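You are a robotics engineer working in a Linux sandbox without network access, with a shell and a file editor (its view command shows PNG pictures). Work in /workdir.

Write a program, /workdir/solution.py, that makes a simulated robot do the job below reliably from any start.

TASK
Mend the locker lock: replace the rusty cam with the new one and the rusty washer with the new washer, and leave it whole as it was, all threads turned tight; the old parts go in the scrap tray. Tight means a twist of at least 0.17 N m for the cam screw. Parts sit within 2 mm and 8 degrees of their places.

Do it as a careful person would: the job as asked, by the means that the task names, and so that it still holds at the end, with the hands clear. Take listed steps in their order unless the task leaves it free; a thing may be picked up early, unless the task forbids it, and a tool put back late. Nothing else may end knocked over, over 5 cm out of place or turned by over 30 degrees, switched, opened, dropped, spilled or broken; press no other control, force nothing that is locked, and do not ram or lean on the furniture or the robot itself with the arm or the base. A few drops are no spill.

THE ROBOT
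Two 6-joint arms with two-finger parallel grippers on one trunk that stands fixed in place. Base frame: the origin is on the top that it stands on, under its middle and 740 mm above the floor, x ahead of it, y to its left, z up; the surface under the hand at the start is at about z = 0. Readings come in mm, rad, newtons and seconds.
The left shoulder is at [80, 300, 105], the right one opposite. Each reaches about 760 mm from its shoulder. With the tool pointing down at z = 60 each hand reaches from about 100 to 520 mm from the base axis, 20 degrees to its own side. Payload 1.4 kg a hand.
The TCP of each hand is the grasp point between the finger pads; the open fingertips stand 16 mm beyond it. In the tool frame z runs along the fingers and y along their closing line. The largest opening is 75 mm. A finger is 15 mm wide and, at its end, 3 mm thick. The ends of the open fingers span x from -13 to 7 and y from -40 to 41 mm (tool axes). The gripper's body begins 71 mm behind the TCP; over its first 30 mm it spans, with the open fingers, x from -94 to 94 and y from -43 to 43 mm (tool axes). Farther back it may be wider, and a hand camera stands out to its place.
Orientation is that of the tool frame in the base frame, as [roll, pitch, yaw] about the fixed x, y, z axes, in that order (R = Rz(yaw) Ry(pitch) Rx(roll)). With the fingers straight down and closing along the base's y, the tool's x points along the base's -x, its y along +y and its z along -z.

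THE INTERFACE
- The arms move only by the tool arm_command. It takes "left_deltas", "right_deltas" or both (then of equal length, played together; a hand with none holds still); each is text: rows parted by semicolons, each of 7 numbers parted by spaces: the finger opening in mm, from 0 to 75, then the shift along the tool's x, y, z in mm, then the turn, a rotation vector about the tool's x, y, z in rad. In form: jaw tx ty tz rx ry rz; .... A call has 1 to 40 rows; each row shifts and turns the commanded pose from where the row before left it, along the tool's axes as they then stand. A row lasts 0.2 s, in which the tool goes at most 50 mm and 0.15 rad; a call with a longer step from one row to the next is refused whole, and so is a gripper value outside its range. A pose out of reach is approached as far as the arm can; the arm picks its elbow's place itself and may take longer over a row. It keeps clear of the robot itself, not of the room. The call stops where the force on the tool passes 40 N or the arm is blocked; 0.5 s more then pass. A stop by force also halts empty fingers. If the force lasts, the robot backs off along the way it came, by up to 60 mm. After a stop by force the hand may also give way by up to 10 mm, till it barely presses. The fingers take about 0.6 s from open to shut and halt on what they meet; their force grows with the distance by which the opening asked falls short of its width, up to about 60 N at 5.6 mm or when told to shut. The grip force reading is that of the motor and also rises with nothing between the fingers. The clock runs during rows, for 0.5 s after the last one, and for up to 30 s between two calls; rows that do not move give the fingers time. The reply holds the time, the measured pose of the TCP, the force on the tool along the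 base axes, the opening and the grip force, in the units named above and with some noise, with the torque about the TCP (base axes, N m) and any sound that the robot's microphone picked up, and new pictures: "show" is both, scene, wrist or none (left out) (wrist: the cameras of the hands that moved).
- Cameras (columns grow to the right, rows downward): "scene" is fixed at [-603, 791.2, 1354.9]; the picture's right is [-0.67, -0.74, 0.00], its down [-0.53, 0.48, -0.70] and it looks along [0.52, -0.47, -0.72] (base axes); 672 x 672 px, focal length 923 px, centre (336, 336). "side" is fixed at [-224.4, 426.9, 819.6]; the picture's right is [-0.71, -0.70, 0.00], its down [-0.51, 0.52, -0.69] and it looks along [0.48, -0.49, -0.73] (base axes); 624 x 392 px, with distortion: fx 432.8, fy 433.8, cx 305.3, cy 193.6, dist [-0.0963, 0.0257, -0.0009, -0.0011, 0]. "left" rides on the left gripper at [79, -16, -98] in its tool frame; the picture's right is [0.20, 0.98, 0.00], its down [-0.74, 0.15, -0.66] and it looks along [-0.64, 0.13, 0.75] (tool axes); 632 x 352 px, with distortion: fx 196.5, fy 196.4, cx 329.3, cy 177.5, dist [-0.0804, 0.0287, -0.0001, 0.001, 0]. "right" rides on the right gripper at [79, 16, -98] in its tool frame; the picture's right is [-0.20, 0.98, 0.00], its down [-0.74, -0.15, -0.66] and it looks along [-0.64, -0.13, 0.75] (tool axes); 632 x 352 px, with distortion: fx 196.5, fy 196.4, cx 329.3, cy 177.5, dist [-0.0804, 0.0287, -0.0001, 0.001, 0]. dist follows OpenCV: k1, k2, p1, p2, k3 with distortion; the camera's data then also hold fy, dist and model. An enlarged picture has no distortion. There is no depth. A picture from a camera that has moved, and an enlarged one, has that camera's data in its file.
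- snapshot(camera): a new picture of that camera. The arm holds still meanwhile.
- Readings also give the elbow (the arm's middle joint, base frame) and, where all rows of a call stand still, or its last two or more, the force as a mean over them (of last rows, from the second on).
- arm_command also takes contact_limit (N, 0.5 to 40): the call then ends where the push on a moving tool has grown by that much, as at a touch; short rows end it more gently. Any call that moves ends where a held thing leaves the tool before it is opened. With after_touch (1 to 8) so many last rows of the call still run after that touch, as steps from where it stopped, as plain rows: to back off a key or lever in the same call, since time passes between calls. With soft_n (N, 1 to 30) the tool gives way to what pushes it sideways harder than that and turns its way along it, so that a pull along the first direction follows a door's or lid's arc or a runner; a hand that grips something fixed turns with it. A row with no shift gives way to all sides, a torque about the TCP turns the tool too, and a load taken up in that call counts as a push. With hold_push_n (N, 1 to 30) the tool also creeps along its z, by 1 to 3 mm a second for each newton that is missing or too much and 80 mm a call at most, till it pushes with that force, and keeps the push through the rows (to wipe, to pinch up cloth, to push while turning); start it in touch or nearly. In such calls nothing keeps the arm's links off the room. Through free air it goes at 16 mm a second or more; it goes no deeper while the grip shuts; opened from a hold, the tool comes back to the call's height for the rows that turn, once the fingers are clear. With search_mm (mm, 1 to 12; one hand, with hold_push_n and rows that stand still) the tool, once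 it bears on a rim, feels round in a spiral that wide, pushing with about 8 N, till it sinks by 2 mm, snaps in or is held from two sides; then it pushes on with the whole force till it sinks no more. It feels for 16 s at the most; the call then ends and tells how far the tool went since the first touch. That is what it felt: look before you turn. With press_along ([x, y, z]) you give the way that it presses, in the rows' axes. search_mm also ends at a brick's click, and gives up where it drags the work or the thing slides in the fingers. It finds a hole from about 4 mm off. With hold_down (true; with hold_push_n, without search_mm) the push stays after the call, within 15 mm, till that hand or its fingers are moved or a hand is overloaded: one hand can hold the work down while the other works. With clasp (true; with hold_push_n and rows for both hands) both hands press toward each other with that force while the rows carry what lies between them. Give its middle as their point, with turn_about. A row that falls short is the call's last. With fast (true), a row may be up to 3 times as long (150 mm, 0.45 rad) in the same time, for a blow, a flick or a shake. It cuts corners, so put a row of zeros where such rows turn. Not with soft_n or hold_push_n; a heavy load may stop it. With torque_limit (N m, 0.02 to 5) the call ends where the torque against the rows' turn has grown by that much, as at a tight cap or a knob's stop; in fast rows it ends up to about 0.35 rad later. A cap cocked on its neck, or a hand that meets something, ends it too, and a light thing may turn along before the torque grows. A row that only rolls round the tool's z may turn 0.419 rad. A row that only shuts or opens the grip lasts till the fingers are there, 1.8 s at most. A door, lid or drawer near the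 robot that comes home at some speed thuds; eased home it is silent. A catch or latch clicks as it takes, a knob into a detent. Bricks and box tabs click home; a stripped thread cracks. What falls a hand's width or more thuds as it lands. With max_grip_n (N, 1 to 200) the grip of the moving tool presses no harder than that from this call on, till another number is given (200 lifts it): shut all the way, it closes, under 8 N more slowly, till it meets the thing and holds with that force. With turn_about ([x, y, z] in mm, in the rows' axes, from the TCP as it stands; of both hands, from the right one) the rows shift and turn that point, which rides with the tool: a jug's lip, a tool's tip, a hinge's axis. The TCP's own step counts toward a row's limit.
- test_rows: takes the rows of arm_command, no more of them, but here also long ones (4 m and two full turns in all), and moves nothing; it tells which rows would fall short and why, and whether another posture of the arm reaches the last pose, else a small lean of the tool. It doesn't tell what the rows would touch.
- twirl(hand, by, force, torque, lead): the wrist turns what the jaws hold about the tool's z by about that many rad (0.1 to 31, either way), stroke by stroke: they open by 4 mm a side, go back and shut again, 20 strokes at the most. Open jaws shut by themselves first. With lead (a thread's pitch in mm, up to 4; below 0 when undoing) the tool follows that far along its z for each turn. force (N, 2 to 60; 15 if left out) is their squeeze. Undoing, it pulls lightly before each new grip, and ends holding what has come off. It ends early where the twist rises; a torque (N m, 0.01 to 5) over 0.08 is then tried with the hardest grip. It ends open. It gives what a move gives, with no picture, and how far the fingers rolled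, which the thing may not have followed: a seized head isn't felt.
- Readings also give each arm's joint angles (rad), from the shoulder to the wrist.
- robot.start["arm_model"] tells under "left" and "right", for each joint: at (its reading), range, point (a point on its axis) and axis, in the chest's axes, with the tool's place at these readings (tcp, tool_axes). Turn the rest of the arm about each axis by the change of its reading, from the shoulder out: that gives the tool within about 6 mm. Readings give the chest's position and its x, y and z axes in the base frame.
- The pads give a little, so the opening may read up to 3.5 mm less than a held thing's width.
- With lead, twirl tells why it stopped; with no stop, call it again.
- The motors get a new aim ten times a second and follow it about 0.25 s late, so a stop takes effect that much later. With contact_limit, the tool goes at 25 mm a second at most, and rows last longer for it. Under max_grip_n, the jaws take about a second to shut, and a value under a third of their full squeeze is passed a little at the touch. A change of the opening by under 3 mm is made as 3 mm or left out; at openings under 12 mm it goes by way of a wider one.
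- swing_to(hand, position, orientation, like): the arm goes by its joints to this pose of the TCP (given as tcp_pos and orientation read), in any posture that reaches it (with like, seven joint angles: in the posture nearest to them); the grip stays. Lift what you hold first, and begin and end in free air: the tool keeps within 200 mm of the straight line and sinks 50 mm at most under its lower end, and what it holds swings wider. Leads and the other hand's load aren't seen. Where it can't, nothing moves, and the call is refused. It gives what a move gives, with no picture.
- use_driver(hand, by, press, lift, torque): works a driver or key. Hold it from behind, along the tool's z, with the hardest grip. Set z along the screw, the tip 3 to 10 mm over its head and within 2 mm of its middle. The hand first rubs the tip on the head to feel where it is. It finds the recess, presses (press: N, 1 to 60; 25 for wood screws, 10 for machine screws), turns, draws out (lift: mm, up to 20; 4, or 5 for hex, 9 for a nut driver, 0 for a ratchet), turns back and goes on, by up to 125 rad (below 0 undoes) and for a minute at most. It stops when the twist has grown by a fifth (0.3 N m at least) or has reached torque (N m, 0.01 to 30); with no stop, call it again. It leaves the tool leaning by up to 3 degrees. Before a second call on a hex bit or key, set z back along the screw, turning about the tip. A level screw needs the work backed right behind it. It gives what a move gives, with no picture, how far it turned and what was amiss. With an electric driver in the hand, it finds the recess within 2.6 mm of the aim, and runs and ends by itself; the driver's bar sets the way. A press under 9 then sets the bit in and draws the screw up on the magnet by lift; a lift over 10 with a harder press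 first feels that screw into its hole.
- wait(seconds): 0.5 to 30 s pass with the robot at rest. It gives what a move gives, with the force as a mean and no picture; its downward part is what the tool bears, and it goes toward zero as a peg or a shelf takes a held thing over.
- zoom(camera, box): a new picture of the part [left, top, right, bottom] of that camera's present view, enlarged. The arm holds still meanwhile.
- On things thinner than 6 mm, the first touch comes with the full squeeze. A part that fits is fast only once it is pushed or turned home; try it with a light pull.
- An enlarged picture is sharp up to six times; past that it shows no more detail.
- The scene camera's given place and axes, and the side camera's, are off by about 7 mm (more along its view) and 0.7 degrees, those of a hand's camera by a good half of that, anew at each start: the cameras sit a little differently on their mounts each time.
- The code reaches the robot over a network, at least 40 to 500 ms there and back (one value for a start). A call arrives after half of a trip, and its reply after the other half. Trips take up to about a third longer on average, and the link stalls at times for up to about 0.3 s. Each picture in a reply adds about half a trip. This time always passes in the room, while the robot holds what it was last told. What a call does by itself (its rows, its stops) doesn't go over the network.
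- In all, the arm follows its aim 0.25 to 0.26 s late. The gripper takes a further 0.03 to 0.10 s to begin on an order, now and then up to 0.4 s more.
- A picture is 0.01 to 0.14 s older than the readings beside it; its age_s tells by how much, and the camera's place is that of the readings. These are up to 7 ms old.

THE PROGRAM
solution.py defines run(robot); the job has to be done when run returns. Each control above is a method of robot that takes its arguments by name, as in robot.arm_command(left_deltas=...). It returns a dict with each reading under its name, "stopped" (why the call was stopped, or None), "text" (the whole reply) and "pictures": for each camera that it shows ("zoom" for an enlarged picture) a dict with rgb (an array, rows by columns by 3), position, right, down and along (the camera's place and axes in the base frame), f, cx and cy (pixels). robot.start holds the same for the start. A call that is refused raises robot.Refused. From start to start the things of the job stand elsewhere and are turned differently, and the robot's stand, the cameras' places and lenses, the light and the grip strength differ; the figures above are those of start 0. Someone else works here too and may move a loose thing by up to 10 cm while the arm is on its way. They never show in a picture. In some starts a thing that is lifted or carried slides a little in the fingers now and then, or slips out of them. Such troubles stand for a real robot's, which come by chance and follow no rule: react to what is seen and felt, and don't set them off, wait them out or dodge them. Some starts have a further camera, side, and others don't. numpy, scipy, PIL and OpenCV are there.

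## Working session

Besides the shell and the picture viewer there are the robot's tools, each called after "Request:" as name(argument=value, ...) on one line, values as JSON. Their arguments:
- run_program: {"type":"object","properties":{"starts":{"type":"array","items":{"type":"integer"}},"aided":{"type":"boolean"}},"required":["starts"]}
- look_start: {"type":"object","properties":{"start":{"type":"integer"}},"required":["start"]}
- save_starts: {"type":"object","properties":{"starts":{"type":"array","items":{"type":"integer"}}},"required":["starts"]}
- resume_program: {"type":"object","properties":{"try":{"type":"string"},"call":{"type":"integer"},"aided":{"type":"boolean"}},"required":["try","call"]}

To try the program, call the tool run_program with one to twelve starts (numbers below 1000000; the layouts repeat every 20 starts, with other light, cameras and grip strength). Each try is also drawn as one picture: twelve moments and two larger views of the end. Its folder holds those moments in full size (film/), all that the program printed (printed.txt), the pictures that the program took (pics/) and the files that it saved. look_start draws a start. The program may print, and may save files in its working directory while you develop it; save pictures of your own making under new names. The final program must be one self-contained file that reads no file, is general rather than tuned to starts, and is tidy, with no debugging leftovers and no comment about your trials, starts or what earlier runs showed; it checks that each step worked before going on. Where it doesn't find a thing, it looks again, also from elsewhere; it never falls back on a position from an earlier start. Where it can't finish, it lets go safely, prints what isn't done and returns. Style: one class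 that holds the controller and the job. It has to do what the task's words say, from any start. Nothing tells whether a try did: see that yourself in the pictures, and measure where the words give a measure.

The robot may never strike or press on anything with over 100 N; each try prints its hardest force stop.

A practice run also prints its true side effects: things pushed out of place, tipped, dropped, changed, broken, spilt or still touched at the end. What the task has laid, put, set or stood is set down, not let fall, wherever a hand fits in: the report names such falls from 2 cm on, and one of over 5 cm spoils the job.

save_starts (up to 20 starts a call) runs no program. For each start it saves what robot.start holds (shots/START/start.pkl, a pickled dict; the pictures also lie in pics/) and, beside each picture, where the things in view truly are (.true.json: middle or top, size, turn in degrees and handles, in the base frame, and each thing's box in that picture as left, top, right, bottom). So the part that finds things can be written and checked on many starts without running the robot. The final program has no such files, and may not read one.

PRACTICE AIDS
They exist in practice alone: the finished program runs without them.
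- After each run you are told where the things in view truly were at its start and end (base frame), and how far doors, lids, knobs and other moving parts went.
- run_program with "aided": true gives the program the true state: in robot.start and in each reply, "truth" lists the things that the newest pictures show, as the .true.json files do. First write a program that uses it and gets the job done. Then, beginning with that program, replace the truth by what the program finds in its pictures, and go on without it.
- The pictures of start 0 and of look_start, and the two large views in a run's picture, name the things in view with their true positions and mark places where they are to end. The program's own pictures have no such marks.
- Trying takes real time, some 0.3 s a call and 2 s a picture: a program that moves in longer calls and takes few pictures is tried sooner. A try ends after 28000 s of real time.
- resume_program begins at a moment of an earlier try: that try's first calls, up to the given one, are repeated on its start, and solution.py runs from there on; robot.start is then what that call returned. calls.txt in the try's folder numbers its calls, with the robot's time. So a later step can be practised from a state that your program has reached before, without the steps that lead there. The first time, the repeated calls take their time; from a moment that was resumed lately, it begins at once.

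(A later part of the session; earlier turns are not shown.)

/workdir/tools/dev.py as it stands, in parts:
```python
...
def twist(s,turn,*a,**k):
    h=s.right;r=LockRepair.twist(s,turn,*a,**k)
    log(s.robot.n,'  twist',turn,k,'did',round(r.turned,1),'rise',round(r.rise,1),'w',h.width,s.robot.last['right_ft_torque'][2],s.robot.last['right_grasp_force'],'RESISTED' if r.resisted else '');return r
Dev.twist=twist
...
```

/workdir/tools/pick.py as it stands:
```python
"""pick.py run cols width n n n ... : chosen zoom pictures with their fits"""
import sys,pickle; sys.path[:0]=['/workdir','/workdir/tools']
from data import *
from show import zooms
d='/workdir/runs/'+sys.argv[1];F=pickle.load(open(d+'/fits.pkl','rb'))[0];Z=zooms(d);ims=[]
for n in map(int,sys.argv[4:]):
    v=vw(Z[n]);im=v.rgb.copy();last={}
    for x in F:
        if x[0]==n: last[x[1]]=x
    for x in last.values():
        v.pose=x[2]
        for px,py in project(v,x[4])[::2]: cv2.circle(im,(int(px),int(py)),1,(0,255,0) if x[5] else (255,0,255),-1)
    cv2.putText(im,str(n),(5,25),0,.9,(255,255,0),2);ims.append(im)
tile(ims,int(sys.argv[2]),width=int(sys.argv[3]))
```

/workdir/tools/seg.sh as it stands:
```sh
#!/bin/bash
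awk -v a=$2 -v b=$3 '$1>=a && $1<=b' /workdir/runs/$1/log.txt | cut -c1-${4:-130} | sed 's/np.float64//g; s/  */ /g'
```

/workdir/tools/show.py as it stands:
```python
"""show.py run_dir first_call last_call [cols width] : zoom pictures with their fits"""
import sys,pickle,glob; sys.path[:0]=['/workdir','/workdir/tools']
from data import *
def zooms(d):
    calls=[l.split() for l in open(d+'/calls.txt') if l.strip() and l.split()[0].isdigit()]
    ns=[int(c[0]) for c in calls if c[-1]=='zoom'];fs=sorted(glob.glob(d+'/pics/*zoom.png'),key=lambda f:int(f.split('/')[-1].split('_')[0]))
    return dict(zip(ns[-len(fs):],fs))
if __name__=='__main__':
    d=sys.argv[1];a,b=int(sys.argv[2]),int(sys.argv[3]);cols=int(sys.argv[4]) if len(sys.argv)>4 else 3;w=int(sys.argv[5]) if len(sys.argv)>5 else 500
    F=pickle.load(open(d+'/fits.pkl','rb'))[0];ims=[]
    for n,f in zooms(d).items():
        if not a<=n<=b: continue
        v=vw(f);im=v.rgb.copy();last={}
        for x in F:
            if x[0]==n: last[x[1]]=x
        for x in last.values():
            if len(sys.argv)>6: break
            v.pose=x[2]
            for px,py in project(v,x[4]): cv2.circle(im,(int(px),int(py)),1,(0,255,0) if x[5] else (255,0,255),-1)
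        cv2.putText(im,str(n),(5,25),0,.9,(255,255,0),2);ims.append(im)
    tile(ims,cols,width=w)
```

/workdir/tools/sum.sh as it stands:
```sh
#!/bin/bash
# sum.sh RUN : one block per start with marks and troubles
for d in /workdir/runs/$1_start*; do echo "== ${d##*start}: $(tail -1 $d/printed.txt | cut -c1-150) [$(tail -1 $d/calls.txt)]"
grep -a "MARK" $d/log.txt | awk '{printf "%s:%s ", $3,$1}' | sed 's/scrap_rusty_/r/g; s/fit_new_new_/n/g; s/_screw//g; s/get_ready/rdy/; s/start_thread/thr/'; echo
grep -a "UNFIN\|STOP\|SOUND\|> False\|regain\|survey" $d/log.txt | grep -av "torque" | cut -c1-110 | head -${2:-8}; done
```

Request:
run_program(starts=[101,159,162,168,170,171,172,174,175,178,167,166])

```text
start 101: the program ran to its end; ended at 899 s after 425 calls; force stops 0; side effects: none; picture: runs/071_start101/film.png
truly, at the start (base frame, mm): new washer middle [225.0, -40.0, 2.0], turned 34.0 degrees; new cam middle [197.0, 133.0, 18.0], turned -108.0 degrees; cam screw middle [300.0, -90.0, 57.0], turned -90.0 degrees; rusty cam middle [300.0, -79.0, 58.0], turned -90.0 degrees; rusty washer middle [300.0, -90.0, 55.0], turned -90.0 degrees; scrap tray top [379.0, 275.0, 4.0], turned -86.0 degrees; red scrap tray middle [379.0, 275.0, 15.0], turned -86.0 degrees; cross screwdriver middle [390.0, 47.0, 15.0], turned -97.0 degrees; spares board middle [210.0, 92.0, 10.0], turned -108.0 degrees; leaflet middle [609.0, -64.0, 133.0], turned -84.0 degrees
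truly, at the end (base frame, mm): new washer middle [300.0, -90.0, 55.0], turned 88.0 degrees; new cam middle [301.0, -79.0, 58.0], turned -94.0 degrees; cam screw middle [300.0, -90.0, 57.0], turned 68.0 degrees; rusty cam middle [378.0, 296.0, 6.0], turned 5.0 degrees; rusty washer middle [385.0, 256.0, 6.0], turned -3.0 degrees; scrap tray top [379.0, 275.0, 4.0], turned -86.0 degrees; red scrap tray middle [379.0, 275.0, 15.0], turned -86.0 degrees; cross screwdriver middle [390.0, 47.0, 15.0], turned -97.0 degrees; spares board middle [210.0, 92.0, 10.0], turned -108.0 degrees; leaflet middle [609.0, -64.0, 133.0], turned -84.0 degrees
Done: the lock is mended and the old parts are in the tray.

start 159: the program ran to its end; ended at 983 s after 539 calls; force stops 0; side effects: none; picture: runs/071_start159/film.png
truly, at the start (base frame, mm): new washer middle [194.0, -96.0, 2.0], turned -67.0 degrees; new cam middle [183.0, 70.0, 18.0], turned -58.0 degrees; cam screw middle [300.0, -90.0, 57.0], turned -90.0 degrees; rusty cam middle [300.0, -79.0, 58.0], turned -90.0 degrees; rusty washer middle [300.0, -90.0, 55.0], turned -90.0 degrees; scrap tray top [273.0, 267.0, 4.0], turned -101.0 degrees; red scrap tray middle [273.0, 267.0, 15.0], turned -101.0 degrees; leaflet middle [594.0, -134.0, 133.0], turned -99.0 degrees; cross screwdriver middle [343.0, 36.0, 15.0], turned -94.0 degrees; spares board middle [223.0, 54.0, 10.0], turned -58.0 degrees
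truly, at the end (base frame, mm): new washer middle [300.0, -90.0, 55.0], turned -91.0 degrees; new cam middle [300.0, -80.0, 58.0], turned -92.0 degrees; cam screw middle [300.0, -90.0, 57.0], turned 103.0 degrees; rusty cam middle [271.0, 292.0, 6.0], turned -2.0 degrees; rusty washer middle [272.0, 253.0, 6.0], turned -14.0 degrees; scrap tray top [273.0, 267.0, 4.0], turned -101.0 degrees; red scrap tray middle [273.0, 267.0, 15.0], turned -101.0 degrees; leaflet middle [594.0, -134.0, 133.0], turned -99.0 degrees; cross screwdriver middle [343.0, 36.0, 15.0], turned -94.0 degrees; spares board middle [224.0, 55.0, 10.0], turned -58.0 degrees
Done: the lock is mended and the old parts are in the tray.

start 162: the program ran to its end; ended at 902 s after 451 calls; force stops 0; side effects: none; picture: runs/071_start162/film.png
truly, at the start (base frame, mm): new washer middle [187.0, 15.0, 2.0], turned 136.0 degrees; new cam middle [258.0, -76.0, 18.0], turned -104.0 degrees; cam screw middle [300.0, -190.0, 57.0], turned -90.0 degrees; rusty cam middle [300.0, -179.0, 58.0], turned -90.0 degrees; rusty washer middle [300.0, -190.0, 55.0], turned -90.0 degrees; scrap tray top [248.0, 168.0, 4.0], turned -59.0 degrees; leaflet middle [579.0, -312.0, 133.0], turned -76.0 degrees; red scrap tray middle [248.0, 168.0, 15.0], turned -59.0 degrees; cross screwdriver middle [385.0, -96.0, 15.0], turned -86.0 degrees; spares board middle [274.0, -116.0, 10.0], turned -104.0 degrees
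truly, at the end (base frame, mm): new washer middle [300.0, -190.0, 55.0], turned 90.0 degrees; new cam middle [301.0, -180.0, 58.0], turned -94.0 degrees; cam screw middle [300.0, -190.0, 57.0], turned 96.0 degrees; rusty cam middle [243.0, 138.0, 6.0], turned -111.0 degrees; rusty washer middle [231.0, 177.0, 6.0], turned -18.0 degrees; scrap tray top [245.0, 169.0, 4.0], turned -60.0 degrees; leaflet middle [579.0, -312.0, 133.0], turned -76.0 degrees; red scrap tray middle [245.0, 169.0, 15.0], turned -60.0 degrees; spares board middle [274.0, -116.0, 10.0], turned -104.0 degrees; cross screwdriver middle [385.0, -96.0, 15.0], turned -86.0 degrees
Done: the lock is mended and the old parts are in the tray.

start 168: the program ran to its end; ended at 969 s after 498 calls; force stops 0; side effects: none; picture: runs/071_start168/film.png
truly, at the start (base frame, mm): new washer middle [238.0, -83.0, 2.0], turned -9.0 degrees; new cam middle [122.0, 30.0, 18.0], turned -108.0 degrees; cam screw middle [250.0, -140.0, 57.0], turned -90.0 degrees; rusty cam middle [250.0, -129.0, 58.0], turned -90.0 degrees; rusty washer middle [250.0, -140.0, 55.0], turned -90.0 degrees; scrap tray top [359.0, 221.0, 4.0], turned -103.0 degrees; red scrap tray middle [359.0, 221.0, 15.0], turned -103.0 degrees; leaflet middle [532.0, -248.0, 133.0], turned -94.0 degrees; cross screwdriver middle [339.0, 24.0, 15.0], turned -69.0 degrees; spares board middle [135.0, -10.0, 10.0], turned -108.0 degrees
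truly, at the end (base frame, mm): new washer middle [250.0, -140.0, 55.0], turned -1.0 degrees; new cam middle [250.0, -129.0, 58.0], turned -90.0 degrees; cam screw middle [250.0, -140.0, 57.0], turned 62.0 degrees; rusty cam middle [360.0, 243.0, 6.0], turned -9.0 degrees; rusty washer middle [355.0, 204.0, 6.0], turned -16.0 degrees; scrap tray top [359.0, 221.0, 4.0], turned -103.0 degrees; red scrap tray middle [359.0, 221.0, 15.0], turned -103.0 degrees; leaflet middle [532.0, -248.0, 133.0], turned -94.0 degrees; cross screwdriver middle [339.0, 24.0, 15.0], turned -69.0 degrees
Done: the lock is mended and the old parts are in the tray.

start 170: the program ran to its end; ended at 869 s after 389 calls; force stops 0; side effects: none; picture: runs/071_start170/film.png
truly, at the start (base frame, mm): new washer middle [173.0, 76.0, 2.0], turned 71.0 degrees; new cam middle [247.0, 115.0, 18.0], turned -75.0 degrees; cam screw middle [300.0, -40.0, 57.0], turned -90.0 degrees; rusty cam middle [300.0, -29.0, 58.0], turned -90.0 degrees; rusty washer middle [300.0, -40.0, 55.0], turned -90.0 degrees; scrap tray top [313.0, 335.0, 4.0], turned -60.0 degrees; red scrap tray middle [313.0, 335.0, 15.0], turned -60.0 degrees; leaflet middle [573.0, -116.0, 133.0], turned -85.0 degrees; cross screwdriver middle [420.0, 56.0, 15.0], turned -90.0 degrees; spares board middle [280.0, 88.0, 10.0], turned -75.0 degrees
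truly, at the end (base frame, mm): new washer middle [300.0, -40.0, 55.0], turned 179.0 degrees; new cam middle [301.0, -30.0, 58.0], turned -91.0 degrees; cam screw middle [300.0, -40.0, 57.0], turned 79.0 degrees; rusty cam middle [303.0, 352.0, 6.0], turned 14.0 degrees; rusty washer middle [327.0, 317.0, 6.0], turned 5.0 degrees; scrap tray top [313.0, 335.0, 4.0], turned -60.0 degrees; red scrap tray middle [313.0, 335.0, 15.0], turned -60.0 degrees; spares board middle [280.0, 88.0, 10.0], turned -75.0 degrees; leaflet middle [573.0, -116.0, 133.0], turned -85.0 degrees; cross screwdriver middle [420.0, 56.0, 15.0], turned -90.0 degrees
Done: the lock is mended and the old parts are in the tray.

start 171: the program ran to its end; ended at 903 s after 446 calls; force stops 0; side effects: none; picture: runs/071_start171/film.png
truly, at the start (base frame, mm): new washer middle [183.0, 39.0, 10.0], turned 95.0 degrees; new cam middle [132.0, 19.0, 18.0], turned -72.0 degrees; cam screw middle [300.0, -90.0, 57.0], turned -90.0 degrees; rusty cam middle [300.0, -79.0, 58.0], turned -90.0 degrees; rusty washer middle [300.0, -90.0, 55.0], turned -90.0 degrees; scrap tray top [361.0, 274.0, 4.0], turned -126.0 degrees; red scrap tray middle [361.0, 274.0, 15.0], turned -126.0 degrees; leaflet middle [595.0, -110.0, 133.0], turned -95.0 degrees; cross screwdriver middle [318.0, 43.0, 15.0], turned -90.0 degrees; spares board middle [167.0, -6.0, 10.0], turned -72.0 degrees
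truly, at the end (base frame, mm): new washer middle [300.0, -90.0, 55.0], turned 87.0 degrees; new cam middle [301.0, -80.0, 58.0], turned -92.0 degrees; cam screw middle [300.0, -90.0, 57.0], turned 67.0 degrees; rusty cam middle [372.0, 291.0, 6.0], turned 1.0 degrees; rusty washer middle [352.0, 259.0, 6.0], turned -20.0 degrees; scrap tray top [361.0, 274.0, 4.0], turned -126.0 degrees; red scrap tray middle [361.0, 274.0, 15.0], turned -126.0 degrees; cross screwdriver middle [318.0, 43.0, 15.0], turned -90.0 degrees; leaflet middle [595.0, -110.0, 133.0], turned -95.0 degrees
Done: the lock is mended and the old parts are in the tray.

start 172: the program ran to its end; ended at 1236 s after 603 calls; force stops 0; side effects: none; picture: runs/071_start172/film.png
truly, at the start (base frame, mm): new washer middle [191.0, -40.0, 2.0], turned -123.0 degrees; new cam middle [245.0, 118.0, 18.0], turned -97.0 degrees; cam screw middle [300.0, -90.0, 57.0], turned -90.0 degrees; rusty cam middle [300.0, -79.0, 58.0], turned -90.0 degrees; rusty washer middle [300.0, -90.0, 55.0], turned -90.0 degrees; scrap tray top [268.0, 262.0, 4.0], turned -93.0 degrees; red scrap tray middle [268.0, 262.0, 15.0], turned -93.0 degrees; cross screwdriver middle [388.0, 86.0, 15.0], turned -99.0 degrees; leaflet middle [610.0, -125.0, 133.0], turned -94.0 degrees; spares board middle [266.0, 81.0, 10.0], turned -97.0 degrees
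truly, at the end (base frame, mm): new washer middle [300.0, -90.0, 55.0], turned -92.0 degrees; new cam middle [301.0, -80.0, 58.0], turned -92.0 degrees; cam screw middle [300.0, -90.0, 57.0], turned 67.0 degrees; rusty cam middle [271.0, 289.0, 6.0], turned -96.0 degrees; rusty washer middle [267.0, 243.0, 6.0], turned -18.0 degrees; scrap tray top [268.0, 262.0, 4.0], turned -93.0 degrees; red scrap tray middle [268.0, 262.0, 15.0], turned -93.0 degrees; cross screwdriver middle [388.0, 86.0, 15.0], turned -99.0 degrees; spares board middle [262.0, 75.0, 10.0], turned -99.0 degrees; leaflet middle [610.0, -125.0, 133.0], turned -94.0 degrees
Done: the lock is mended and the old parts are in the tray.

start 174: the program ran to its end; ended at 1012 s after 458 calls; force stops 0; side effects: none; picture: runs/071_start174/film.png
truly, at the start (base frame, mm): new washer middle [170.0, -74.0, 10.0], turned 100.0 degrees; new cam middle [143.0, 42.0, 18.0], turned -108.0 degrees; cam screw middle [300.0, -90.0, 57.0], turned -90.0 degrees; rusty cam middle [300.0, -79.0, 58.0], turned -90.0 degrees; rusty washer middle [300.0, -90.0, 55.0], turned -90.0 degrees; scrap tray top [389.0, 263.0, 4.0], turned -109.0 degrees; red scrap tray middle [389.0, 263.0, 15.0], turned -109.0 degrees; leaflet middle [592.0, -124.0, 133.0], turned -89.0 degrees; cross screwdriver middle [269.0, 38.0, 15.0], turned -86.0 degrees; spares board middle [156.0, 2.0, 10.0], turned -108.0 degrees
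truly, at the end (base frame, mm): new washer middle [300.0, -90.0, 55.0], turned 92.0 degrees; new cam middle [301.0, -80.0, 58.0], turned -93.0 degrees; cam screw middle [300.0, -90.0, 57.0], turned 69.0 degrees; rusty cam middle [391.0, 286.0, 6.0], turned -2.0 degrees; rusty washer middle [380.0, 246.0, 6.0], turned -8.0 degrees; scrap tray top [389.0, 263.0, 4.0], turned -109.0 degrees; red scrap tray middle [389.0, 263.0, 15.0], turned -109.0 degrees; leaflet middle [592.0, -124.0, 133.0], turned -89.0 degrees; cross screwdriver middle [269.0, 38.0, 15.0], turned -86.0 degrees
Done: the lock is mended and the old parts are in the tray.

start 175: the program ran to its end; ended at 939 s after 887 calls; force stops 0; side effects: none; picture: runs/071_start175/film.png
truly, at the start (base frame, mm): new washer middle [230.0, -123.0, 2.0], turned -147.0 degrees; new cam middle [230.0, 25.0, 18.0], turned -89.0 degrees; cam screw middle [300.0, -190.0, 57.0], turned -90.0 degrees; rusty cam middle [300.0, -179.0, 58.0], turned -90.0 degrees; rusty washer middle [300.0, -190.0, 55.0], turned -90.0 degrees; scrap tray top [174.0, 147.0, 4.0], turned -93.0 degrees; leaflet middle [600.0, -300.0, 133.0], turned -82.0 degrees; cross screwdriver middle [406.0, -85.0, 15.0], turned -83.0 degrees; red scrap tray middle [174.0, 147.0, 15.0], turned -93.0 degrees; spares board middle [256.0, -9.0, 10.0], turned -89.0 degrees
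truly, at the end (base frame, mm): new washer middle [300.0, -190.0, 55.0], turned 178.0 degrees; new cam middle [301.0, -179.0, 58.0], turned -94.0 degrees; cam screw middle [300.0, -190.0, 57.0], turned 44.0 degrees; rusty cam middle [163.0, 124.0, 6.0], turned -61.0 degrees; rusty washer middle [170.0, 161.0, 6.0], turned -13.0 degrees; scrap tray top [173.0, 147.0, 4.0], turned -93.0 degrees; leaflet middle [600.0, -300.0, 133.0], turned -82.0 degrees; red scrap tray middle [173.0, 147.0, 15.0], turned -93.0 degrees; cross screwdriver middle [406.0, -85.0, 15.0], turned -83.0 degrees; spares board middle [253.0, -9.0, 10.0], turned -89.0 degrees
Done: the lock is mended and the old parts are in the tray.

start 178: the program ran to its end; ended at 990 s after 499 calls; force stops 0; side effects: none; picture: runs/071_start178/film.png
truly, at the start (base frame, mm): new washer middle [174.0, -43.0, 10.0], turned 72.0 degrees; new cam middle [195.0, 55.0, 18.0], turned -121.0 degrees; cam screw middle [300.0, -140.0, 57.0], turned -90.0 degrees; rusty cam middle [300.0, -129.0, 58.0], turned -90.0 degrees; rusty washer middle [300.0, -140.0, 55.0], turned -90.0 degrees; scrap tray top [355.0, 243.0, 4.0], turned -67.0 degrees; red scrap tray middle [355.0, 243.0, 15.0], turned -67.0 degrees; leaflet middle [587.0, -223.0, 133.0], turned -93.0 degrees; cross screwdriver middle [415.0, -31.0, 15.0], turned -86.0 degrees; spares board middle [199.0, 12.0, 10.0], turned -121.0 degrees
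truly, at the end (base frame, mm): new washer middle [300.0, -140.0, 55.0], turned -2.0 degrees; new cam middle [300.0, -130.0, 58.0], turned -89.0 degrees; cam screw middle [300.0, -140.0, 57.0], turned 62.0 degrees; rusty cam middle [343.0, 263.0, 6.0], turned -7.0 degrees; scrap tray top [355.0, 243.0, 4.0], turned -67.0 degrees; red scrap tray middle [355.0, 243.0, 15.0], turned -67.0 degrees; leaflet middle [587.0, -223.0, 133.0], turned -93.0 degrees; cross screwdriver middle [415.0, -31.0, 15.0], turned -86.0 degrees; spares board middle [197.0, 11.0, 10.0], turned -121.0 degrees
Done: the lock is mended and the old parts are in the tray.

start 167: the program ran to its end; ended at 1033 s after 582 calls; force stops 0; side effects: none; picture: runs/071_start167/film.png
truly, at the start (base frame, mm): new washer middle [89.0, -18.0, 6.0], turned 128.0 degrees; new cam middle [141.0, 71.0, 18.0], turned -99.0 degrees; cam screw middle [300.0, -90.0, 57.0], turned -90.0 degrees; rusty cam middle [300.0, -79.0, 58.0], turned -90.0 degrees; rusty washer middle [300.0, -90.0, 55.0], turned -90.0 degrees; scrap tray top [304.0, 294.0, 4.0], turned -64.0 degrees; red scrap tray middle [304.0, 294.0, 15.0], turned -64.0 degrees; leaflet middle [575.0, -173.0, 133.0], turned -84.0 degrees; cross screwdriver middle [349.0, 16.0, 15.0], turned -98.0 degrees; spares board middle [160.0, 33.0, 10.0], turned -99.0 degrees
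truly, at the end (base frame, mm): new washer middle [300.0, -90.0, 55.0], turned 88.0 degrees; new cam middle [300.0, -80.0, 58.0], turned -93.0 degrees; cam screw middle [300.0, -90.0, 57.0], turned 64.0 degrees; rusty cam middle [290.0, 316.0, 6.0], turned 0.0 degrees; rusty washer middle [313.0, 280.0, 6.0], turned -10.0 degrees; scrap tray top [304.0, 294.0, 4.0], turned -64.0 degrees; red scrap tray middle [304.0, 294.0, 15.0], turned -64.0 degrees; leaflet middle [575.0, -173.0, 133.0], turned -84.0 degrees; cross screwdriver middle [349.0, 16.0, 15.0], turned -98.0 degrees; spares board middle [161.0, 34.0, 10.0], turned -99.0 degrees
Done: the lock is mended and the old parts are in the tray.

start 166: the program ran to its end; ended at 799 s after 433 calls; force stops 0; side effects: none; picture: runs/071_start166/film.png
truly, at the start (base frame, mm): new washer middle [198.0, -160.0, 8.0], turned -116.0 degrees; new cam middle [133.0, -71.0, 18.0], turned -60.0 degrees; cam screw middle [300.0, -190.0, 57.0], turned -90.0 degrees; rusty cam middle [300.0, -179.0, 58.0], turned -90.0 degrees; rusty washer middle [300.0, -190.0, 55.0], turned -90.0 degrees; scrap tray top [216.0, 159.0, 4.0], turned -103.0 degrees; leaflet middle [567.0, -186.0, 133.0], turned -89.0 degrees; red scrap tray middle [216.0, 159.0, 15.0], turned -103.0 degrees; cross screwdriver middle [320.0, -43.0, 15.0], turned -69.0 degrees; spares board middle [172.0, -89.0, 10.0], turned -60.0 degrees
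truly, at the end (base frame, mm): new washer middle [300.0, -190.0, 55.0], turned -93.0 degrees; new cam middle [300.0, -179.0, 58.0], turned -91.0 degrees; cam screw middle [300.0, -190.0, 57.0], turned 89.0 degrees; rusty cam middle [208.0, 163.0, 6.0], turned -111.0 degrees; rusty washer middle [205.0, 136.0, 8.0], turned -20.0 degrees; scrap tray top [212.0, 161.0, 4.0], turned -103.0 degrees; leaflet middle [567.0, -186.0, 133.0], turned -89.0 degrees; red scrap tray middle [212.0, 161.0, 15.0], turned -103.0 degrees; spares board middle [170.0, -90.0, 10.0], turned -60.0 degrees; cross screwdriver middle [320.0, -43.0, 15.0], turned -69.0 degrees
Done: the lock is mended and the old parts are in the tray.
```

```bash
cd /workdir; tools/sum.sh 071 8; for d in runs/071_start*; do echo -n "${d##*start}: "; grep -a "twist" $d/log.txt | awk '/RESISTED/{f=1} f' | sed "s/{.*torque_limit': //; s/{'pull[^}]*}//; s/[{}]//g; s/  */ /g; s/ rise [-0-9.]*//; s/twist //; s/RESISTED/R/; s/did //; s/ w [0-9.]*//" | awk '{ $1=""; printf "%s |", $0}' | cut -c1-300; done
```

```text
== 101: Done: the lock is mended and the old parts are in the tray. [425 898.7 s arm_command]
rdy:30 unscrew:136 rcam:174 rwasher:202 nwasher:256 ncam:301 thr:325 
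18 survey ['.', 'right'] ->  w 60.0 60.0 t 25.6
== 159: Done: the lock is mended and the old parts are in the tray. [539 982.8 s arm_command]
rdy:29 unscrew:127 rcam:159 rwasher:190 park:276 nwasher:338 ncam:393 take:419 thr:439 
211 pick ['.', 'new washer'] -> False w 38.7 9.2 t 408.4
245 pick ['.', 'new washer'] -> False w 39.0 9.2 t 456.2
== 162: Done: the lock is mended and the old parts are in the tray. [451 901.7 s arm_command]
rdy:28 unscrew:129 park:165 rcam:197 rwasher:226 nwasher:271 ncam:308 take:331 thr:353 
== 166: Done: the lock is mended and the old parts are in the tray. [433 799.0 s arm_command]
rdy:30 unscrew:135 park:162 rcam:193 rwasher:216 nwasher:266 ncam:305 take:324 thr:343 
== 167: Done: the lock is mended and the old parts are in the tray. [582 1032.9 s arm_command]
rdy:40 unscrew:133 rcam:164 rwasher:200 park:234 nwasher:331 ncam:385 take:408 thr:431 
28 survey ['.', 'right'] ->  w 60.0 60.0 t 37.6
250 SOUND right hand out of reach, approached as far as the arm can: row 1 (row 1: the arm would meet the robo
259 SOUND right hand out of reach, approached as far as the arm can: row 1 (row 1: the arm would meet the robo
268 seat ['right'] -> False w 41.9 30.6 t 495.4
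281 regain ['right', 'new washer'] ->  w 41.9 59.8 t 517.1
441 STOP stopped in row 1 (right hand): the held thing left the tool; the commanded pose is now the measured o
444 pinch_head ['.', np.float64(145.88)] -> False w 41.9 23.9 t 774.1
469 pinch_head ['.', np.float64(145.88)] -> False w 41.9 23.9 t 825.2
== 168: Done: the lock is mended and the old parts are in the tray. [498 969.0 s arm_command]
rdy:26 unscrew:128 rcam:154 rwasher:184 park:220 nwasher:284 ncam:372 take:391 thr:412 
== 170: Done: the lock is mended and the old parts are in the tray. [389 868.4 s arm_command]
rdy:31 unscrew:131 rcam:166 rwasher:192 nwasher:227 ncam:274 thr:299 
19 survey ['.', 'right'] ->  w 60.0 60.0 t 27.8
== 171: Done: the lock is mended and the old parts are in the tray. [446 902.5 s arm_command]
rdy:26 unscrew:138 rcam:176 rwasher:207 nwasher:274 ncam:333 thr:354 
== 172: Done: the lock is mended and the old parts are in the tray. [603 1235.9 s arm_command]
rdy:30 unscrew:127 rcam:191 rwasher:225 nwasher:439 ncam:490 thr:512 
18 survey ['.', 'right'] ->  w 60.0 60.0 t 26.8
151 pick ['.', 'rusty cam'] -> False w 37.7 9.0 t 355.1
389 seat ['left'] -> False w 30.7 9.0 t 762.2
401 regain ['left', 'new washer'] ->  w 59.7 9.0 t 786.4
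== 174: Done: the lock is mended and the old parts are in the tray. [458 1012.2 s arm_command]
rdy:32 unscrew:138 rcam:164 rwasher:200 nwasher:247 ncam:332 thr:353 
20 survey ['.', 'right'] ->  w 60.0 60.0 t 33.0
== 175: Done: the lock is mended and the old parts are in the tray. [887 939.3 s arm_command]
rdy:26 unscrew:128 park:179 rcam:260 rwasher:648 nwasher:686 ncam:752 take:772 thr:793 
201 STOP stopped in row 5 (right hand): the held thing left the tool; the commanded pose is now the measured o
206 lay_down ['right', 'tray'] -> False w 60.1 0.0 t 360.0
212 regain ['right', 'rusty cam'] ->  w 60.1 60.2 t 368.0
212 in_tray ['rusty cam'] -> False w 60.1 60.2 t 368.0
220 pick ['.', 'rusty cam'] -> False w 60.1 32.2 t 378.6
== 178: Done: the lock is mended and the old parts are in the tray. [499 989.6 s arm_command]
rdy:26 unscrew:129 rcam:168 rwasher:196 park:213 nwasher:281 ncam:345 take:372 thr:394 
305 pick ['.', 'new cam'] -> False w 41.8 38.4 t 586.1
101:  -210 0.1 -128.2 0.0 55.0 R | 45 43.4 -0.02 54.8 | -73 0.22 -71.2 0.05 55.4 | 45 42.7 -0.03 54.7 | -73 0.2 -36.1 0.03 55.0 R | -11.58901464400445 -8.3 0.27 54.8 |
159:  -210 0.1 -113.2 0.0 54.3 R | 45 42.2 -0.04 53.7 | -73 0.22 -52.4 0.04 53.5 R |
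162:  -210 0.1 -66.7 -0.02 52.5 R | 45 42.1 -0.05 52.7 | -73 0.22 -70.7 0.18 53.3 | 45 42.3 -0.04 53.1 | -73 0.2 -39.9 0.02 52.8 R |
166:  -210 0.1 -105.8 0.01 58.9 R | 45 42.8 -0.01 58.6 | -73 0.22 -54.9 0.05 58.6 R |
167:  -210 0.1 -98.3 0.05 52.1 R | 45 42.6 -0.04 51.9 | -73 0.22 -47.2 0.05 51.8 R |
168:  -210 0.1 -139.6 -0.03 58.1 R | 45 42.3 -0.04 58.1 | -73 0.22 -50.4 0.04 58.1 R |
170:  -210 0.1 -127.7 -0.01 58.0 R | 45 42.6 -0.08 57.4 | -73 0.22 -51.8 0.05 58.1 R |
171:  -210 0.1 -90.6 -0.01 56.1 R | 45 41.9 -0.05 56.7 | -73 0.22 -43.5 0.05 57.4 R |
172:  -210 0.1 -108.5 0.0 56.0 R | 45 43.3 -0.02 55.5 | -73 0.22 -44.4 0.04 56.5 R |
174:  -210 0.1 -128.8 -0.02 58.4 R | 45 42.9 -0.05 58.0 | -73 0.22 -42.2 0.05 58.1 R |
175:  -210 0.1 -141.7 0.02 56.5 R | 45 42.6 -0.05 56.3 | -73 0.22 -53.8 0.06 56.5 R |
178:  -210 0.1 -120.7 0.0 58.9 R | 45 42.2 -0.03 59.3 | -73 0.22 -69.8 0.19 58.8 | 45 42.0 -0.06 59.1 | -73 0.2 -31.6 0.02 59.6 R | -15.427831871380988 -11.5 0.38 59.8 |
```

```bash
cd /workdir; tools/seg.sh 071_start175 196 660 150 | grep -av "trim True" | head -60; echo; tools/seg.sh 071_start172 225 402 200 | grep -av "trim True\|fit WASHER OK\|fit BARE_LOCK OK" | head -50
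```

```text
200 pick ['.', 'rusty cam'] -> True w 60.1 22.8 t 345.9
201 STOP stopped in row 5 (right hand): the held thing left the tool; the commanded pose is now the measured one
205 red (array([158.1, 165. , 37.5]), 87)
206 lay_down ['right', 'tray'] -> False w 60.1 0.0 t 360.0
212 fit CAM OK 0.92 0.69 [ 338.82 -179.8 34.12] yaw 61.9 [ -0.7 -16. ]
212 find ['right', 'rusty cam'] -> w 60.1 60.2 t 368.0
212 regain ['right', 'rusty cam'] -> w 60.1 60.2 t 368.0
212 in_tray ['rusty cam'] -> False w 60.1 60.2 t 368.0
215 plan right cost 99.5 h0 l10 open 31 slack 15
217 fit CAM OK 0.94 0.63 [ 336.51 -216.72 31.1 ] yaw 61.0 [-0.9 -3.7]
218 fit ? NO 0.69 0.86 [ 338.74 -219.29 40.49] yaw 88.7 [-0.5 -1.5]
218 plan right cost 87.2 h0 l10 open 31 slack 8
220 fit CAM NO 0.10 0.57 [ 342.18 -223.49 38.01] yaw 65.2 [-5.7 -1.5]
220 pick ['.', 'rusty cam'] -> False w 60.1 32.2 t 378.6
224 fit CAM OK 0.97 0.46 [ 325.15 -270.01 28.54] yaw 59.2 [-4.3 -1.6]
224 find ['right', 'rusty cam'] -> w 60.1 32.2 t 381.9
227 plan right cost 114.0 h0 l10 open 31 slack 15
229 fit CAM OK 0.94 0.63 [ 327.7 -274.44 32.11] yaw 59.2 [-2. -2.]
229 plan right cost 66.0 h0 l10 open 38 slack 8
231 fit CAM OK 0.94 0.61 [ 325.63 -275.48 31.68] yaw 59.2 [-1.7 -2.7]
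237 fit CAM OK 0.94 0.60 [ 325.13 -275.76 32.08] yaw 59.2 [-1.6 -2.7]
240 fit CAM OK 0.94 0.61 [ 325.25 -275.83 31.59] yaw 59.2 [-1.7 -2.7]
249 pick ['.', 'rusty cam'] -> True w 60.1 22.8 t 410.9
251 red (array([158.7, 162.1, 35.9]), 87)
256 let_go ['right', 34] -> w 60.1 33.8 t 427.8
256 lay_down ['right', 'tray'] -> True w 60.1 33.8 t 427.8
260 red (array([158.3, 164. , 38.9]), 87)
260 find ['right', 'tray'] -> w 60.1 33.8 t 431.0
260 in_tray ['rusty cam'] -> True w 60.1 33.8 t 431.0
260 MARK scrap_rusty_cam 431.0
620 plan None
620 plan right cost 9.3 h270 l0 open 46 slack 15
622 fit ? OK 0.85 0.74 [ 299.95 -181.1 59.04] yaw 88.8 [-0.3 -2.4]
622 plan right cost 3.8 h270 l0 open 46 slack 8
624 fit ? OK 0.71 0.76 [ 298.59 -182.04 57.71] yaw 89.7 [-1.8 -3.4]
628 fit ? OK 0.71 0.76 [ 298.16 -182.73 57.12] yaw 89.7 [-1.9 -3.4]
634 fit ? OK 0.71 0.76 [ 297.63 -182.86 57.4 ] yaw 89.8 [-1.9 -3.4]
637 pick ['.', 'rusty washer'] -> True w 60.1 30.8 t 491.5
639 red (array([158.6, 166.1, 36.4]), 86)
644 let_go ['right', 42] -> w 60.1 41.9 t 508.8
644 lay_down ['right', 'tray'] -> True w 60.1 41.9 t 508.8
648 red (array([156.9, 166.7, 36.9]), 87)
648 find ['right', 'tray'] -> w 60.1 41.9 t 511.9
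648 in_tray ['rusty washer'] -> True w 60.1 41.9 t 511.9
648 MARK scrap_rusty_washer 511.9
648 plan right cost 6.1 h0 l0 open 46 slack 15
650 fit WASHER OK 0.94 0.66 [ 224.87 -106.6 3.05] yaw 32.8 [-0.5 -4.7]
651 fit BOARD OK 0.69 0.55 [257.77 15.57 -3.53] yaw 89.5 [-1.4 -0.7]
652 fit ? OK 0.98 0.50 [ 224.05 -103.73 39.74] yaw 89.3 [ 0.6 -3.1]
652 plan right cost 6.9 h15 l0 open 46 slack 8
654 fit WASHER OK 0.92 0.66 [ 223.23 -110.2 3.6 ] yaw 32.9 [-0.3 -4.3]
657 fit WASHER OK 0.91 0.66 [ 222.16 -111.16 3.2 ] yaw 32.9 [-0. -4.1]
660 fit WASHER OK 0.93 0.66 [ 221.93 -111.37 3.27] yaw 32.9 [ 0. -4.]

225 red (array([267.5, 260.7, 31.6]), 90)
225 find ['left', 'tray'] -> w 41.8 9.0 t 491.8
225 in_tray ['rusty washer'] -> True w 41.8 9.0 t 491.8
225 MARK scrap_rusty_washer 491.8
225 plan left cost 13.9 h240 l15 open 46 slack 15
228 fit ? OK 0.96 0.33 [199.53 -40.65 41.98] yaw 92.8 [ 0.3 -0.3]
229 plan left cost 13.3 h270 l15 open 46 slack 8
247 pick ['.', 'new washer'] -> True w 30.7 9.0 t 533.9
265 steer left 14 5 -1.8,-0.6,2.8 -1.3,-0.5,2.8 -1.7,-0.5,2.8 -1.6,-0.5,2.8 z 0.0 []
270 fit WASHER NO 0.46 0.56 [297.12 -93.29 60.3 ] yaw 97.9 [-3.7 -0.1]
270 press_home False [(-176.4), (174.1), (-166.5), (-172.4)] [] [-1.3, -1.4, 2.0] t 572.1
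281 trim False 3 [ 0.5 0.1 -4.4] -> [ 0.26 0.23 -4.23] [-0.4 -0.3 -0.1]
285 trim False 3 [ 1.6 0. -3.9] -> [ 1.39 0.14 -4.16] [-0.7 -0.2 -0.1]
291 trim False 3 [ 1.4 0.5 -3.9] -> [ 0.87 0.45 -4.23] [-1.3 -0.1 0.8]
297 trim False 3 [ 1.4 0.7 -4. ] -> [ 1.03 0.7 -4.23] [-1.6 -0.1 0.2]
303 trim False 3 [ 1.2 0.6 -4. ] -> [ 0.85 0.81 -4.18] [-1.5 0.3 1.6]
309 trim False 3 [ 1.2 0.7 -4.1] -> [ 0.27 0.34 -4.2 ] [-1.7 0.3 1.1]
315 trim False 3 [ 0.5 0.7 -3.6] -> [-0.08 0.24 -4. ] [-1.6 0.6 1.9]
321 trim False 3 [ 0.6 0.6 -3.7] -> [ 0.22 0.35 -4.06] [-1.7 0.8 -0.4]
323 steer left 14 21 -1.6,0.0,5.6 -1.6,-0.3,5.7 -1.5,-0.5,5.6 -1.6,-0.8,5.7 -1.5,-0.8,5.6 -1.2,-0.8,5.5 -1.4,-0.6,5.7 -1.4,-0.7,5.7 -1.4,-0.8,5.7 -1.1,-0.8,5.6 -0.7,-0.7,5.2 -0.9,-0.7,5.4 -0.8,-0.7,
328 fit WASHER NO 0.21 0.58 [303.58 -93.23 61.31] yaw 96.2 [1.7 1.5]
328 press_home False [(-173.5), (176.7), (-163.9), (-169.5)] [] [-0.7, -1.0, 1.8] t 650.1
338 fit WASHER NO 0.39 0.60 [300.91 -92.76 62.46] yaw 92.8 [3. 2.1]
341 trim False 3 [9.7 9.4 0.2] -> [ 7.17 7.84 -0.62] [ -0.3 -10.6 0.6]
342 fit WASHER NO 0.65 0.64 [ 292.42 -101.95 66.81] yaw 92.4 [10.5 2.3]
346 fit WASHER NO 0.72 0.49 [301.88 -99.71 65.41] yaw 89.2 [8.1 4. ]
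349 trim False 3 [-6.5 2. 1.8] -> [-2.54 1.34 -0.58] [ -0.4 -9.5 -10.6]
350 fit WASHER NO 0.72 0.48 [306.79 -94.93 65.53] yaw 101.4 [8.6 3.2]
352 fit WASHER NO 0.71 0.49 [301.85 -94.25 65.24] yaw 99.6 [9.8 2. ]
354 fit WASHER NO 0.71 0.49 [300.36 -94.38 64.92] yaw 98.8 [10.2 1.4]
356 fit WASHER NO 0.71 0.49 [300.44 -93.93 64.77] yaw 98.1 [10.2 0.9]
358 fit WASHER NO 0.70 0.49 [300.76 -93.7 64.64] yaw 98.2 [10.2 0.9]
360 fit WASHER NO 0.71 0.50 [301.28 -94.39 65.44] yaw 98.0 [10.2 0.4]
362 fit WASHER NO 0.70 0.50 [301.06 -92.26 64.78] yaw 97.3 [10.4 -0.1]
364 fit WASHER NO 0.65 0.59 [300.21 -95.15 64.8 ] yaw 94.8 [10.7 -0.3]
366 fit WASHER NO 0.67 0.55 [298.45 -94.53 64.92] yaw 95.9 [10.7 -0.3]
366 fit BARE_LOCK NO 0.52 0.69 [293.16 -94.29 61.64] yaw 92.7 [-1.4 2.8]
368 fit WASHER NO 0.67 0.57 [298.35 -94.38 64.83] yaw 91.2 [10.7 -0.5]
368 fit BARE_LOCK NO 0.52 0.57 [297.06 -93.94 61.49] yaw 91.9 [-1.3 3.1]
369 steer left 43 16 -10.5,-7.5,4.2 -8.2,3.2,4.7 -1.4,0.3,3.6 6.6,-5.8,2.8 8.2,-2.3,2.8 1.6,-1.3,2.9 -0.3,-1.2,2.8 0.2,-0.4,2.8 -0.2,-0.7,2.8 0.5,-0.4,3.3 1.0,-0.6,2.8 2.0,-0.0,2.8 none none z 2.8 [
374 fit WASHER NO 0.64 0.56 [303.01 -93.94 57.49] yaw 98.9 [ 9.3 -3.7]
374 press_home False [(-176.3), (175.4), (-167.5), (-172.5)] [] [-1.0, -2.7, 4.8] t 731.4
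379 fit WASHER NO 0.55 0.53 [299.28 -95.43 61.33] yaw 92.8 [0.2 3.2]
381 fit WASHER NO 0.58 0.52 [296.87 -94.69 61.7 ] yaw 95.2 [-1.6 1. ]
381 fit WASHER NO 0.51 0.52 [286.39 -90.7 61.31] yaw 95.7 [-1.6 1.2]
381 steer left 56 2 -10.2,-6.5,2.7 z 1.3 []
386 fit WASHER NO 0.04 0.50 [301.77 -92.43 41.96] yaw 98.6 [-2.6 -1.2]
386 fit WASHER NO 0.18 0.68 [310.64 -94.43 24.22] yaw 96.8 [-35.7 0.4]
386 press_home False [(-178.7), (168.6), (-168.5), (-177.6)] [] [0.2, -3.6, 0.9] t 754.7
389 fit WASHER NO 0.37 0.44 [293.56 -91.47 77.23] yaw 94.0 [0.1 8.1]
```

View /workdir/runs/071_start178/film.png

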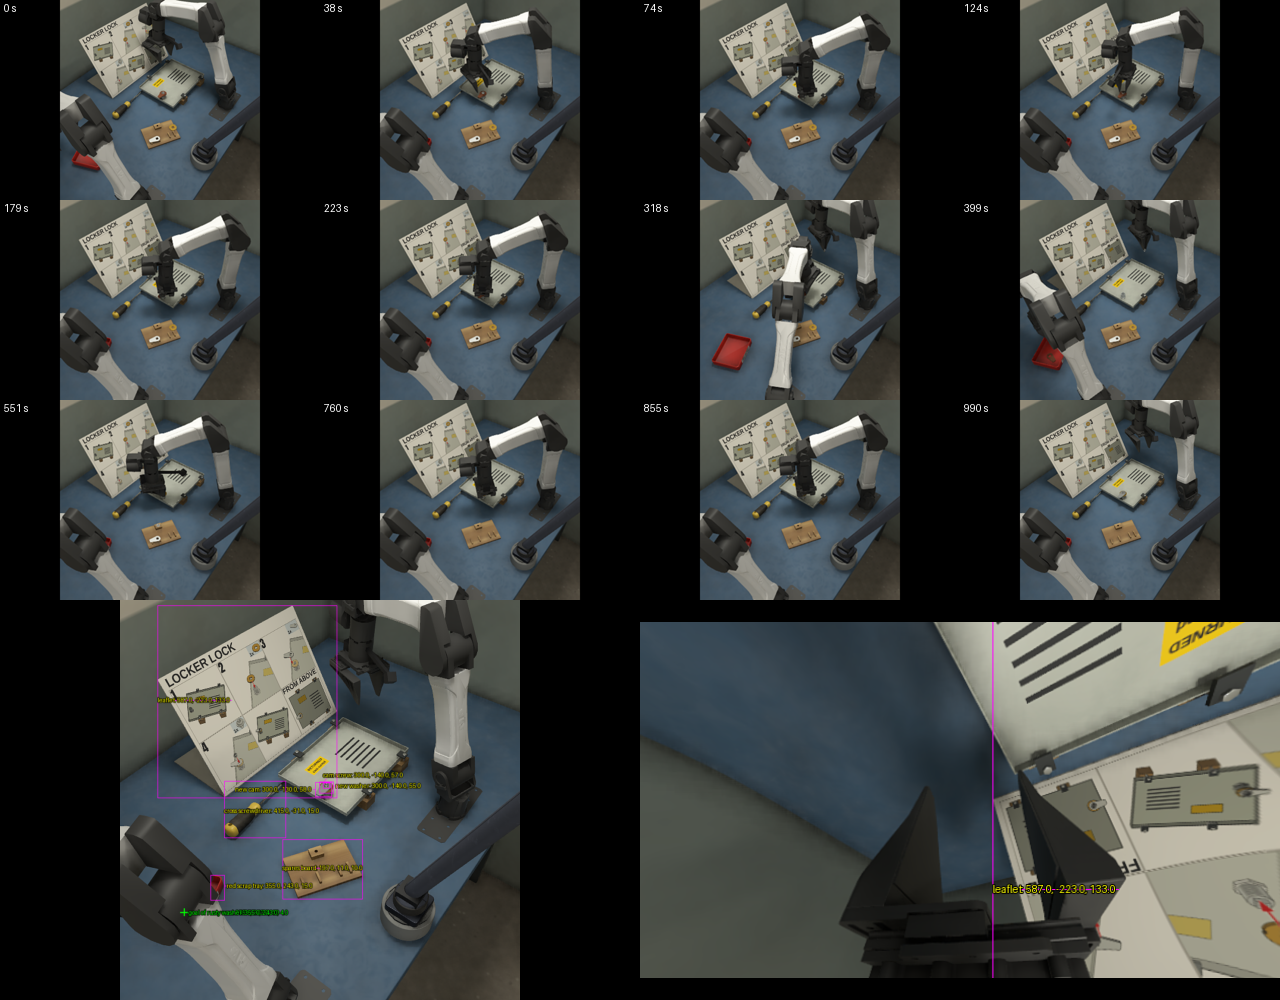

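```bash
cd /workdir; grep -a " red " runs/071_start178/log.txt | tail -2; python3 tools/pick.py 071_start178 1 640 196; cp pics/a.png pics/b.png; tools/seg.sh 071_start172 247 332 260 | cut -c1-260 | awk '$1<292 || $1>318'
```

```text
187   red (array([357.2, 240.8,  31.8]), 114)
196   red (array([355.3, 239.4,  33.4]), 114)
247 pick ['.', 'new washer'] -> True w 30.7 9.0 t 533.9
250 fit WASHER OK 0.88 0.60 [299.11 -88.3 96.64] yaw 92.6 [0.5 1.4]
250 fit BARE_LOCK OK 0.76 0.72 [300.25 -93.81 61.69] yaw 93.0 [-0.4 1.5]
255 trim True 4 [ 1. -1.5 -2.3] -> [-0.38 -0.38 0.56] [-0.6 -0.6 -0. ]
256 trim True 1 [-0.4 -0.4 -1.9] -> [ 0.26 -0.83 0.56] [-0.8 -0.7 -0.4]
257 fit WASHER OK 0.85 0.60 [299.43 -93.16 63.86] yaw 93.4 [-1.9 0.5]
257 fit BARE_LOCK OK 0.76 0.47 [301.21 -92.51 61.06] yaw 92.8 [-0.3 1.5]
258 trim True 1 [ 1.7 0.6 -1.2] -> [ 0.55 0.27 -1.3 ] [-1. 1.8 -0.7]
259 fit WASHER OK 0.85 0.60 [300.07 -93.08 63.57] yaw 93.5 [-2. 0.5]
259 fit BARE_LOCK OK 0.79 0.45 [301.33 -92.58 60.76] yaw 93.4 [-0.2 1.6]
260 trim True 1 [ 1.2 0.5 -1.2] -> [ 1.07 0.34 -1.11] [-1.1 1.8 -0. ]
261 fit WASHER OK 0.86 0.60 [299.79 -93.17 63.16] yaw 93.4 [-1.9 0.4]
261 fit BARE_LOCK OK 0.74 0.46 [301.42 -92.64 60.35] yaw 93.1 [-0. 1.5]
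262 trim True 1 [1.6 0.6 0.2] -> [ 0.57 -0. -0.24] [-1.1 2.1 -0.3]
263 fit WASHER OK 0.86 0.60 [300.22 -92.81 63.26] yaw 93.4 [-1.9 0.4]
263 fit BARE_LOCK OK 0.75 0.45 [301.82 -92.32 60.46] yaw 92.5 [0.1 1.4]
264 trim True 1 [ 1.6 0.4 -1.3] -> [ 0.81 -0.52 -0.21] [-1.1 2. -1. ]
265 fit WASHER OK 0.85 0.60 [300.49 -92.04 61.7 ] yaw 93.4 [-1.9 0.3]
265 steer left 14 5 -1.8,-0.6,2.8 -1.3,-0.5,2.8 -1.7,-0.5,2.8 -1.6,-0.5,2.8 z 0.0 []
270 fit WASHER NO 0.46 0.56 [297.12 -93.29 60.3 ] yaw 97.9 [-3.7 -0.1]
270 fit WASHER OK 0.74 0.59 [300.33 -92.44 58.76] yaw 92.0 [0.1 0.8]
270 press_home False [(-176.4), (174.1), (-166.5), (-172.4)] [] [-1.3, -1.4, 2.0] t 572.1
278 trim True 6 [ 0.6 -1.8 -4.3] -> [ 0.46 0.19 -1.93] [-0.4 -0.3 -0.1]
281 trim False 3 [ 0.5 0.1 -4.4] -> [ 0.26 0.23 -4.23] [-0.4 -0.3 -0.1]
282 fit WASHER OK 0.88 0.59 [301.09 -92.74 65.28] yaw 92.6 [0.5 1. ]
282 fit BARE_LOCK OK 0.63 0.42 [302.66 -92.73 59.68] yaw 92.5 [0.2 1.7]
285 trim False 3 [ 1.6 0. -3.9] -> [ 1.39 0.14 -4.16] [-0.7 -0.2 -0.1]
286 fit WASHER OK 0.88 0.59 [300.8 -93.08 65.33] yaw 92.6 [0.5 1. ]
286 fit BARE_LOCK OK 0.65 0.42 [302.35 -92.79 59.66] yaw 91.6 [0.2 2. ]
287 trim True 1 [ 1.6 0.4 -1.1] -> [ 1.12 0.24 -1.2 ] [-1. -0.2 -0.9]
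288 fit WASHER OK 0.89 0.59 [300.83 -93.15 65.27] yaw 92.6 [0.5 0.9]
288 fit BARE_LOCK OK 0.65 0.42 [302.22 -92.67 59.66] yaw 93.4 [0.3 2.3]
291 trim False 3 [ 1.4 0.5 -3.9] -> [ 0.87 0.45 -4.23] [-1.3 -0.1 0.8]
321 trim False 3 [ 0.6 0.6 -3.7] -> [ 0.22 0.35 -4.06] [-1.7 0.8 -0.4]
322 fit WASHER OK 0.88 0.59 [301.3 -93.34 65.18] yaw 91.9 [0.5 0.9]
322 fit BARE_LOCK OK 0.69 0.41 [301.95 -92.72 59.75] yaw 92.1 [1.4 2.6]
323 trim True 1 [ 0.7 0.8 -0.9] -> [-0.08 0.09 -1.1 ] [-1.7 1. 0.4]
323 steer left 14 21 -1.6,0.0,5.6 -1.6,-0.3,5.7 -1.5,-0.5,5.6 -1.6,-0.8,5.7 -1.5,-0.8,5.6 -1.2,-0.8,5.5 -1.4,-0.6,5.7 -1.4,-0.7,5.7 -1.4,-0.8,5.7 -1.1,-0.8,5.6 -0.7,-0.7,5.2 -0.9,-0.7,5.4 -0.8,-0.7,5.3 -0.9,-0.8,5.4 z 6.6 []
328 fit WASHER NO 0.21 0.58 [303.58 -93.23 61.31] yaw 96.2 [1.7 1.5]
328 fit WASHER OK 0.85 0.57 [304.44 -92.98 62.44] yaw 93.8 [27.9 5.7]
328 press_home False [(-173.5), (176.7), (-163.9), (-169.5)] [] [-0.7, -1.0, 1.8] t 650.1
331 fit WASHER OK 0.87 0.55 [303.3 -90.41 97.01] yaw 92.1 [0.1 2.1]
331 fit BARE_LOCK OK 0.81 0.72 [303.3 -94.04 61.29] yaw 91.8 [-0.3 2.5]
```

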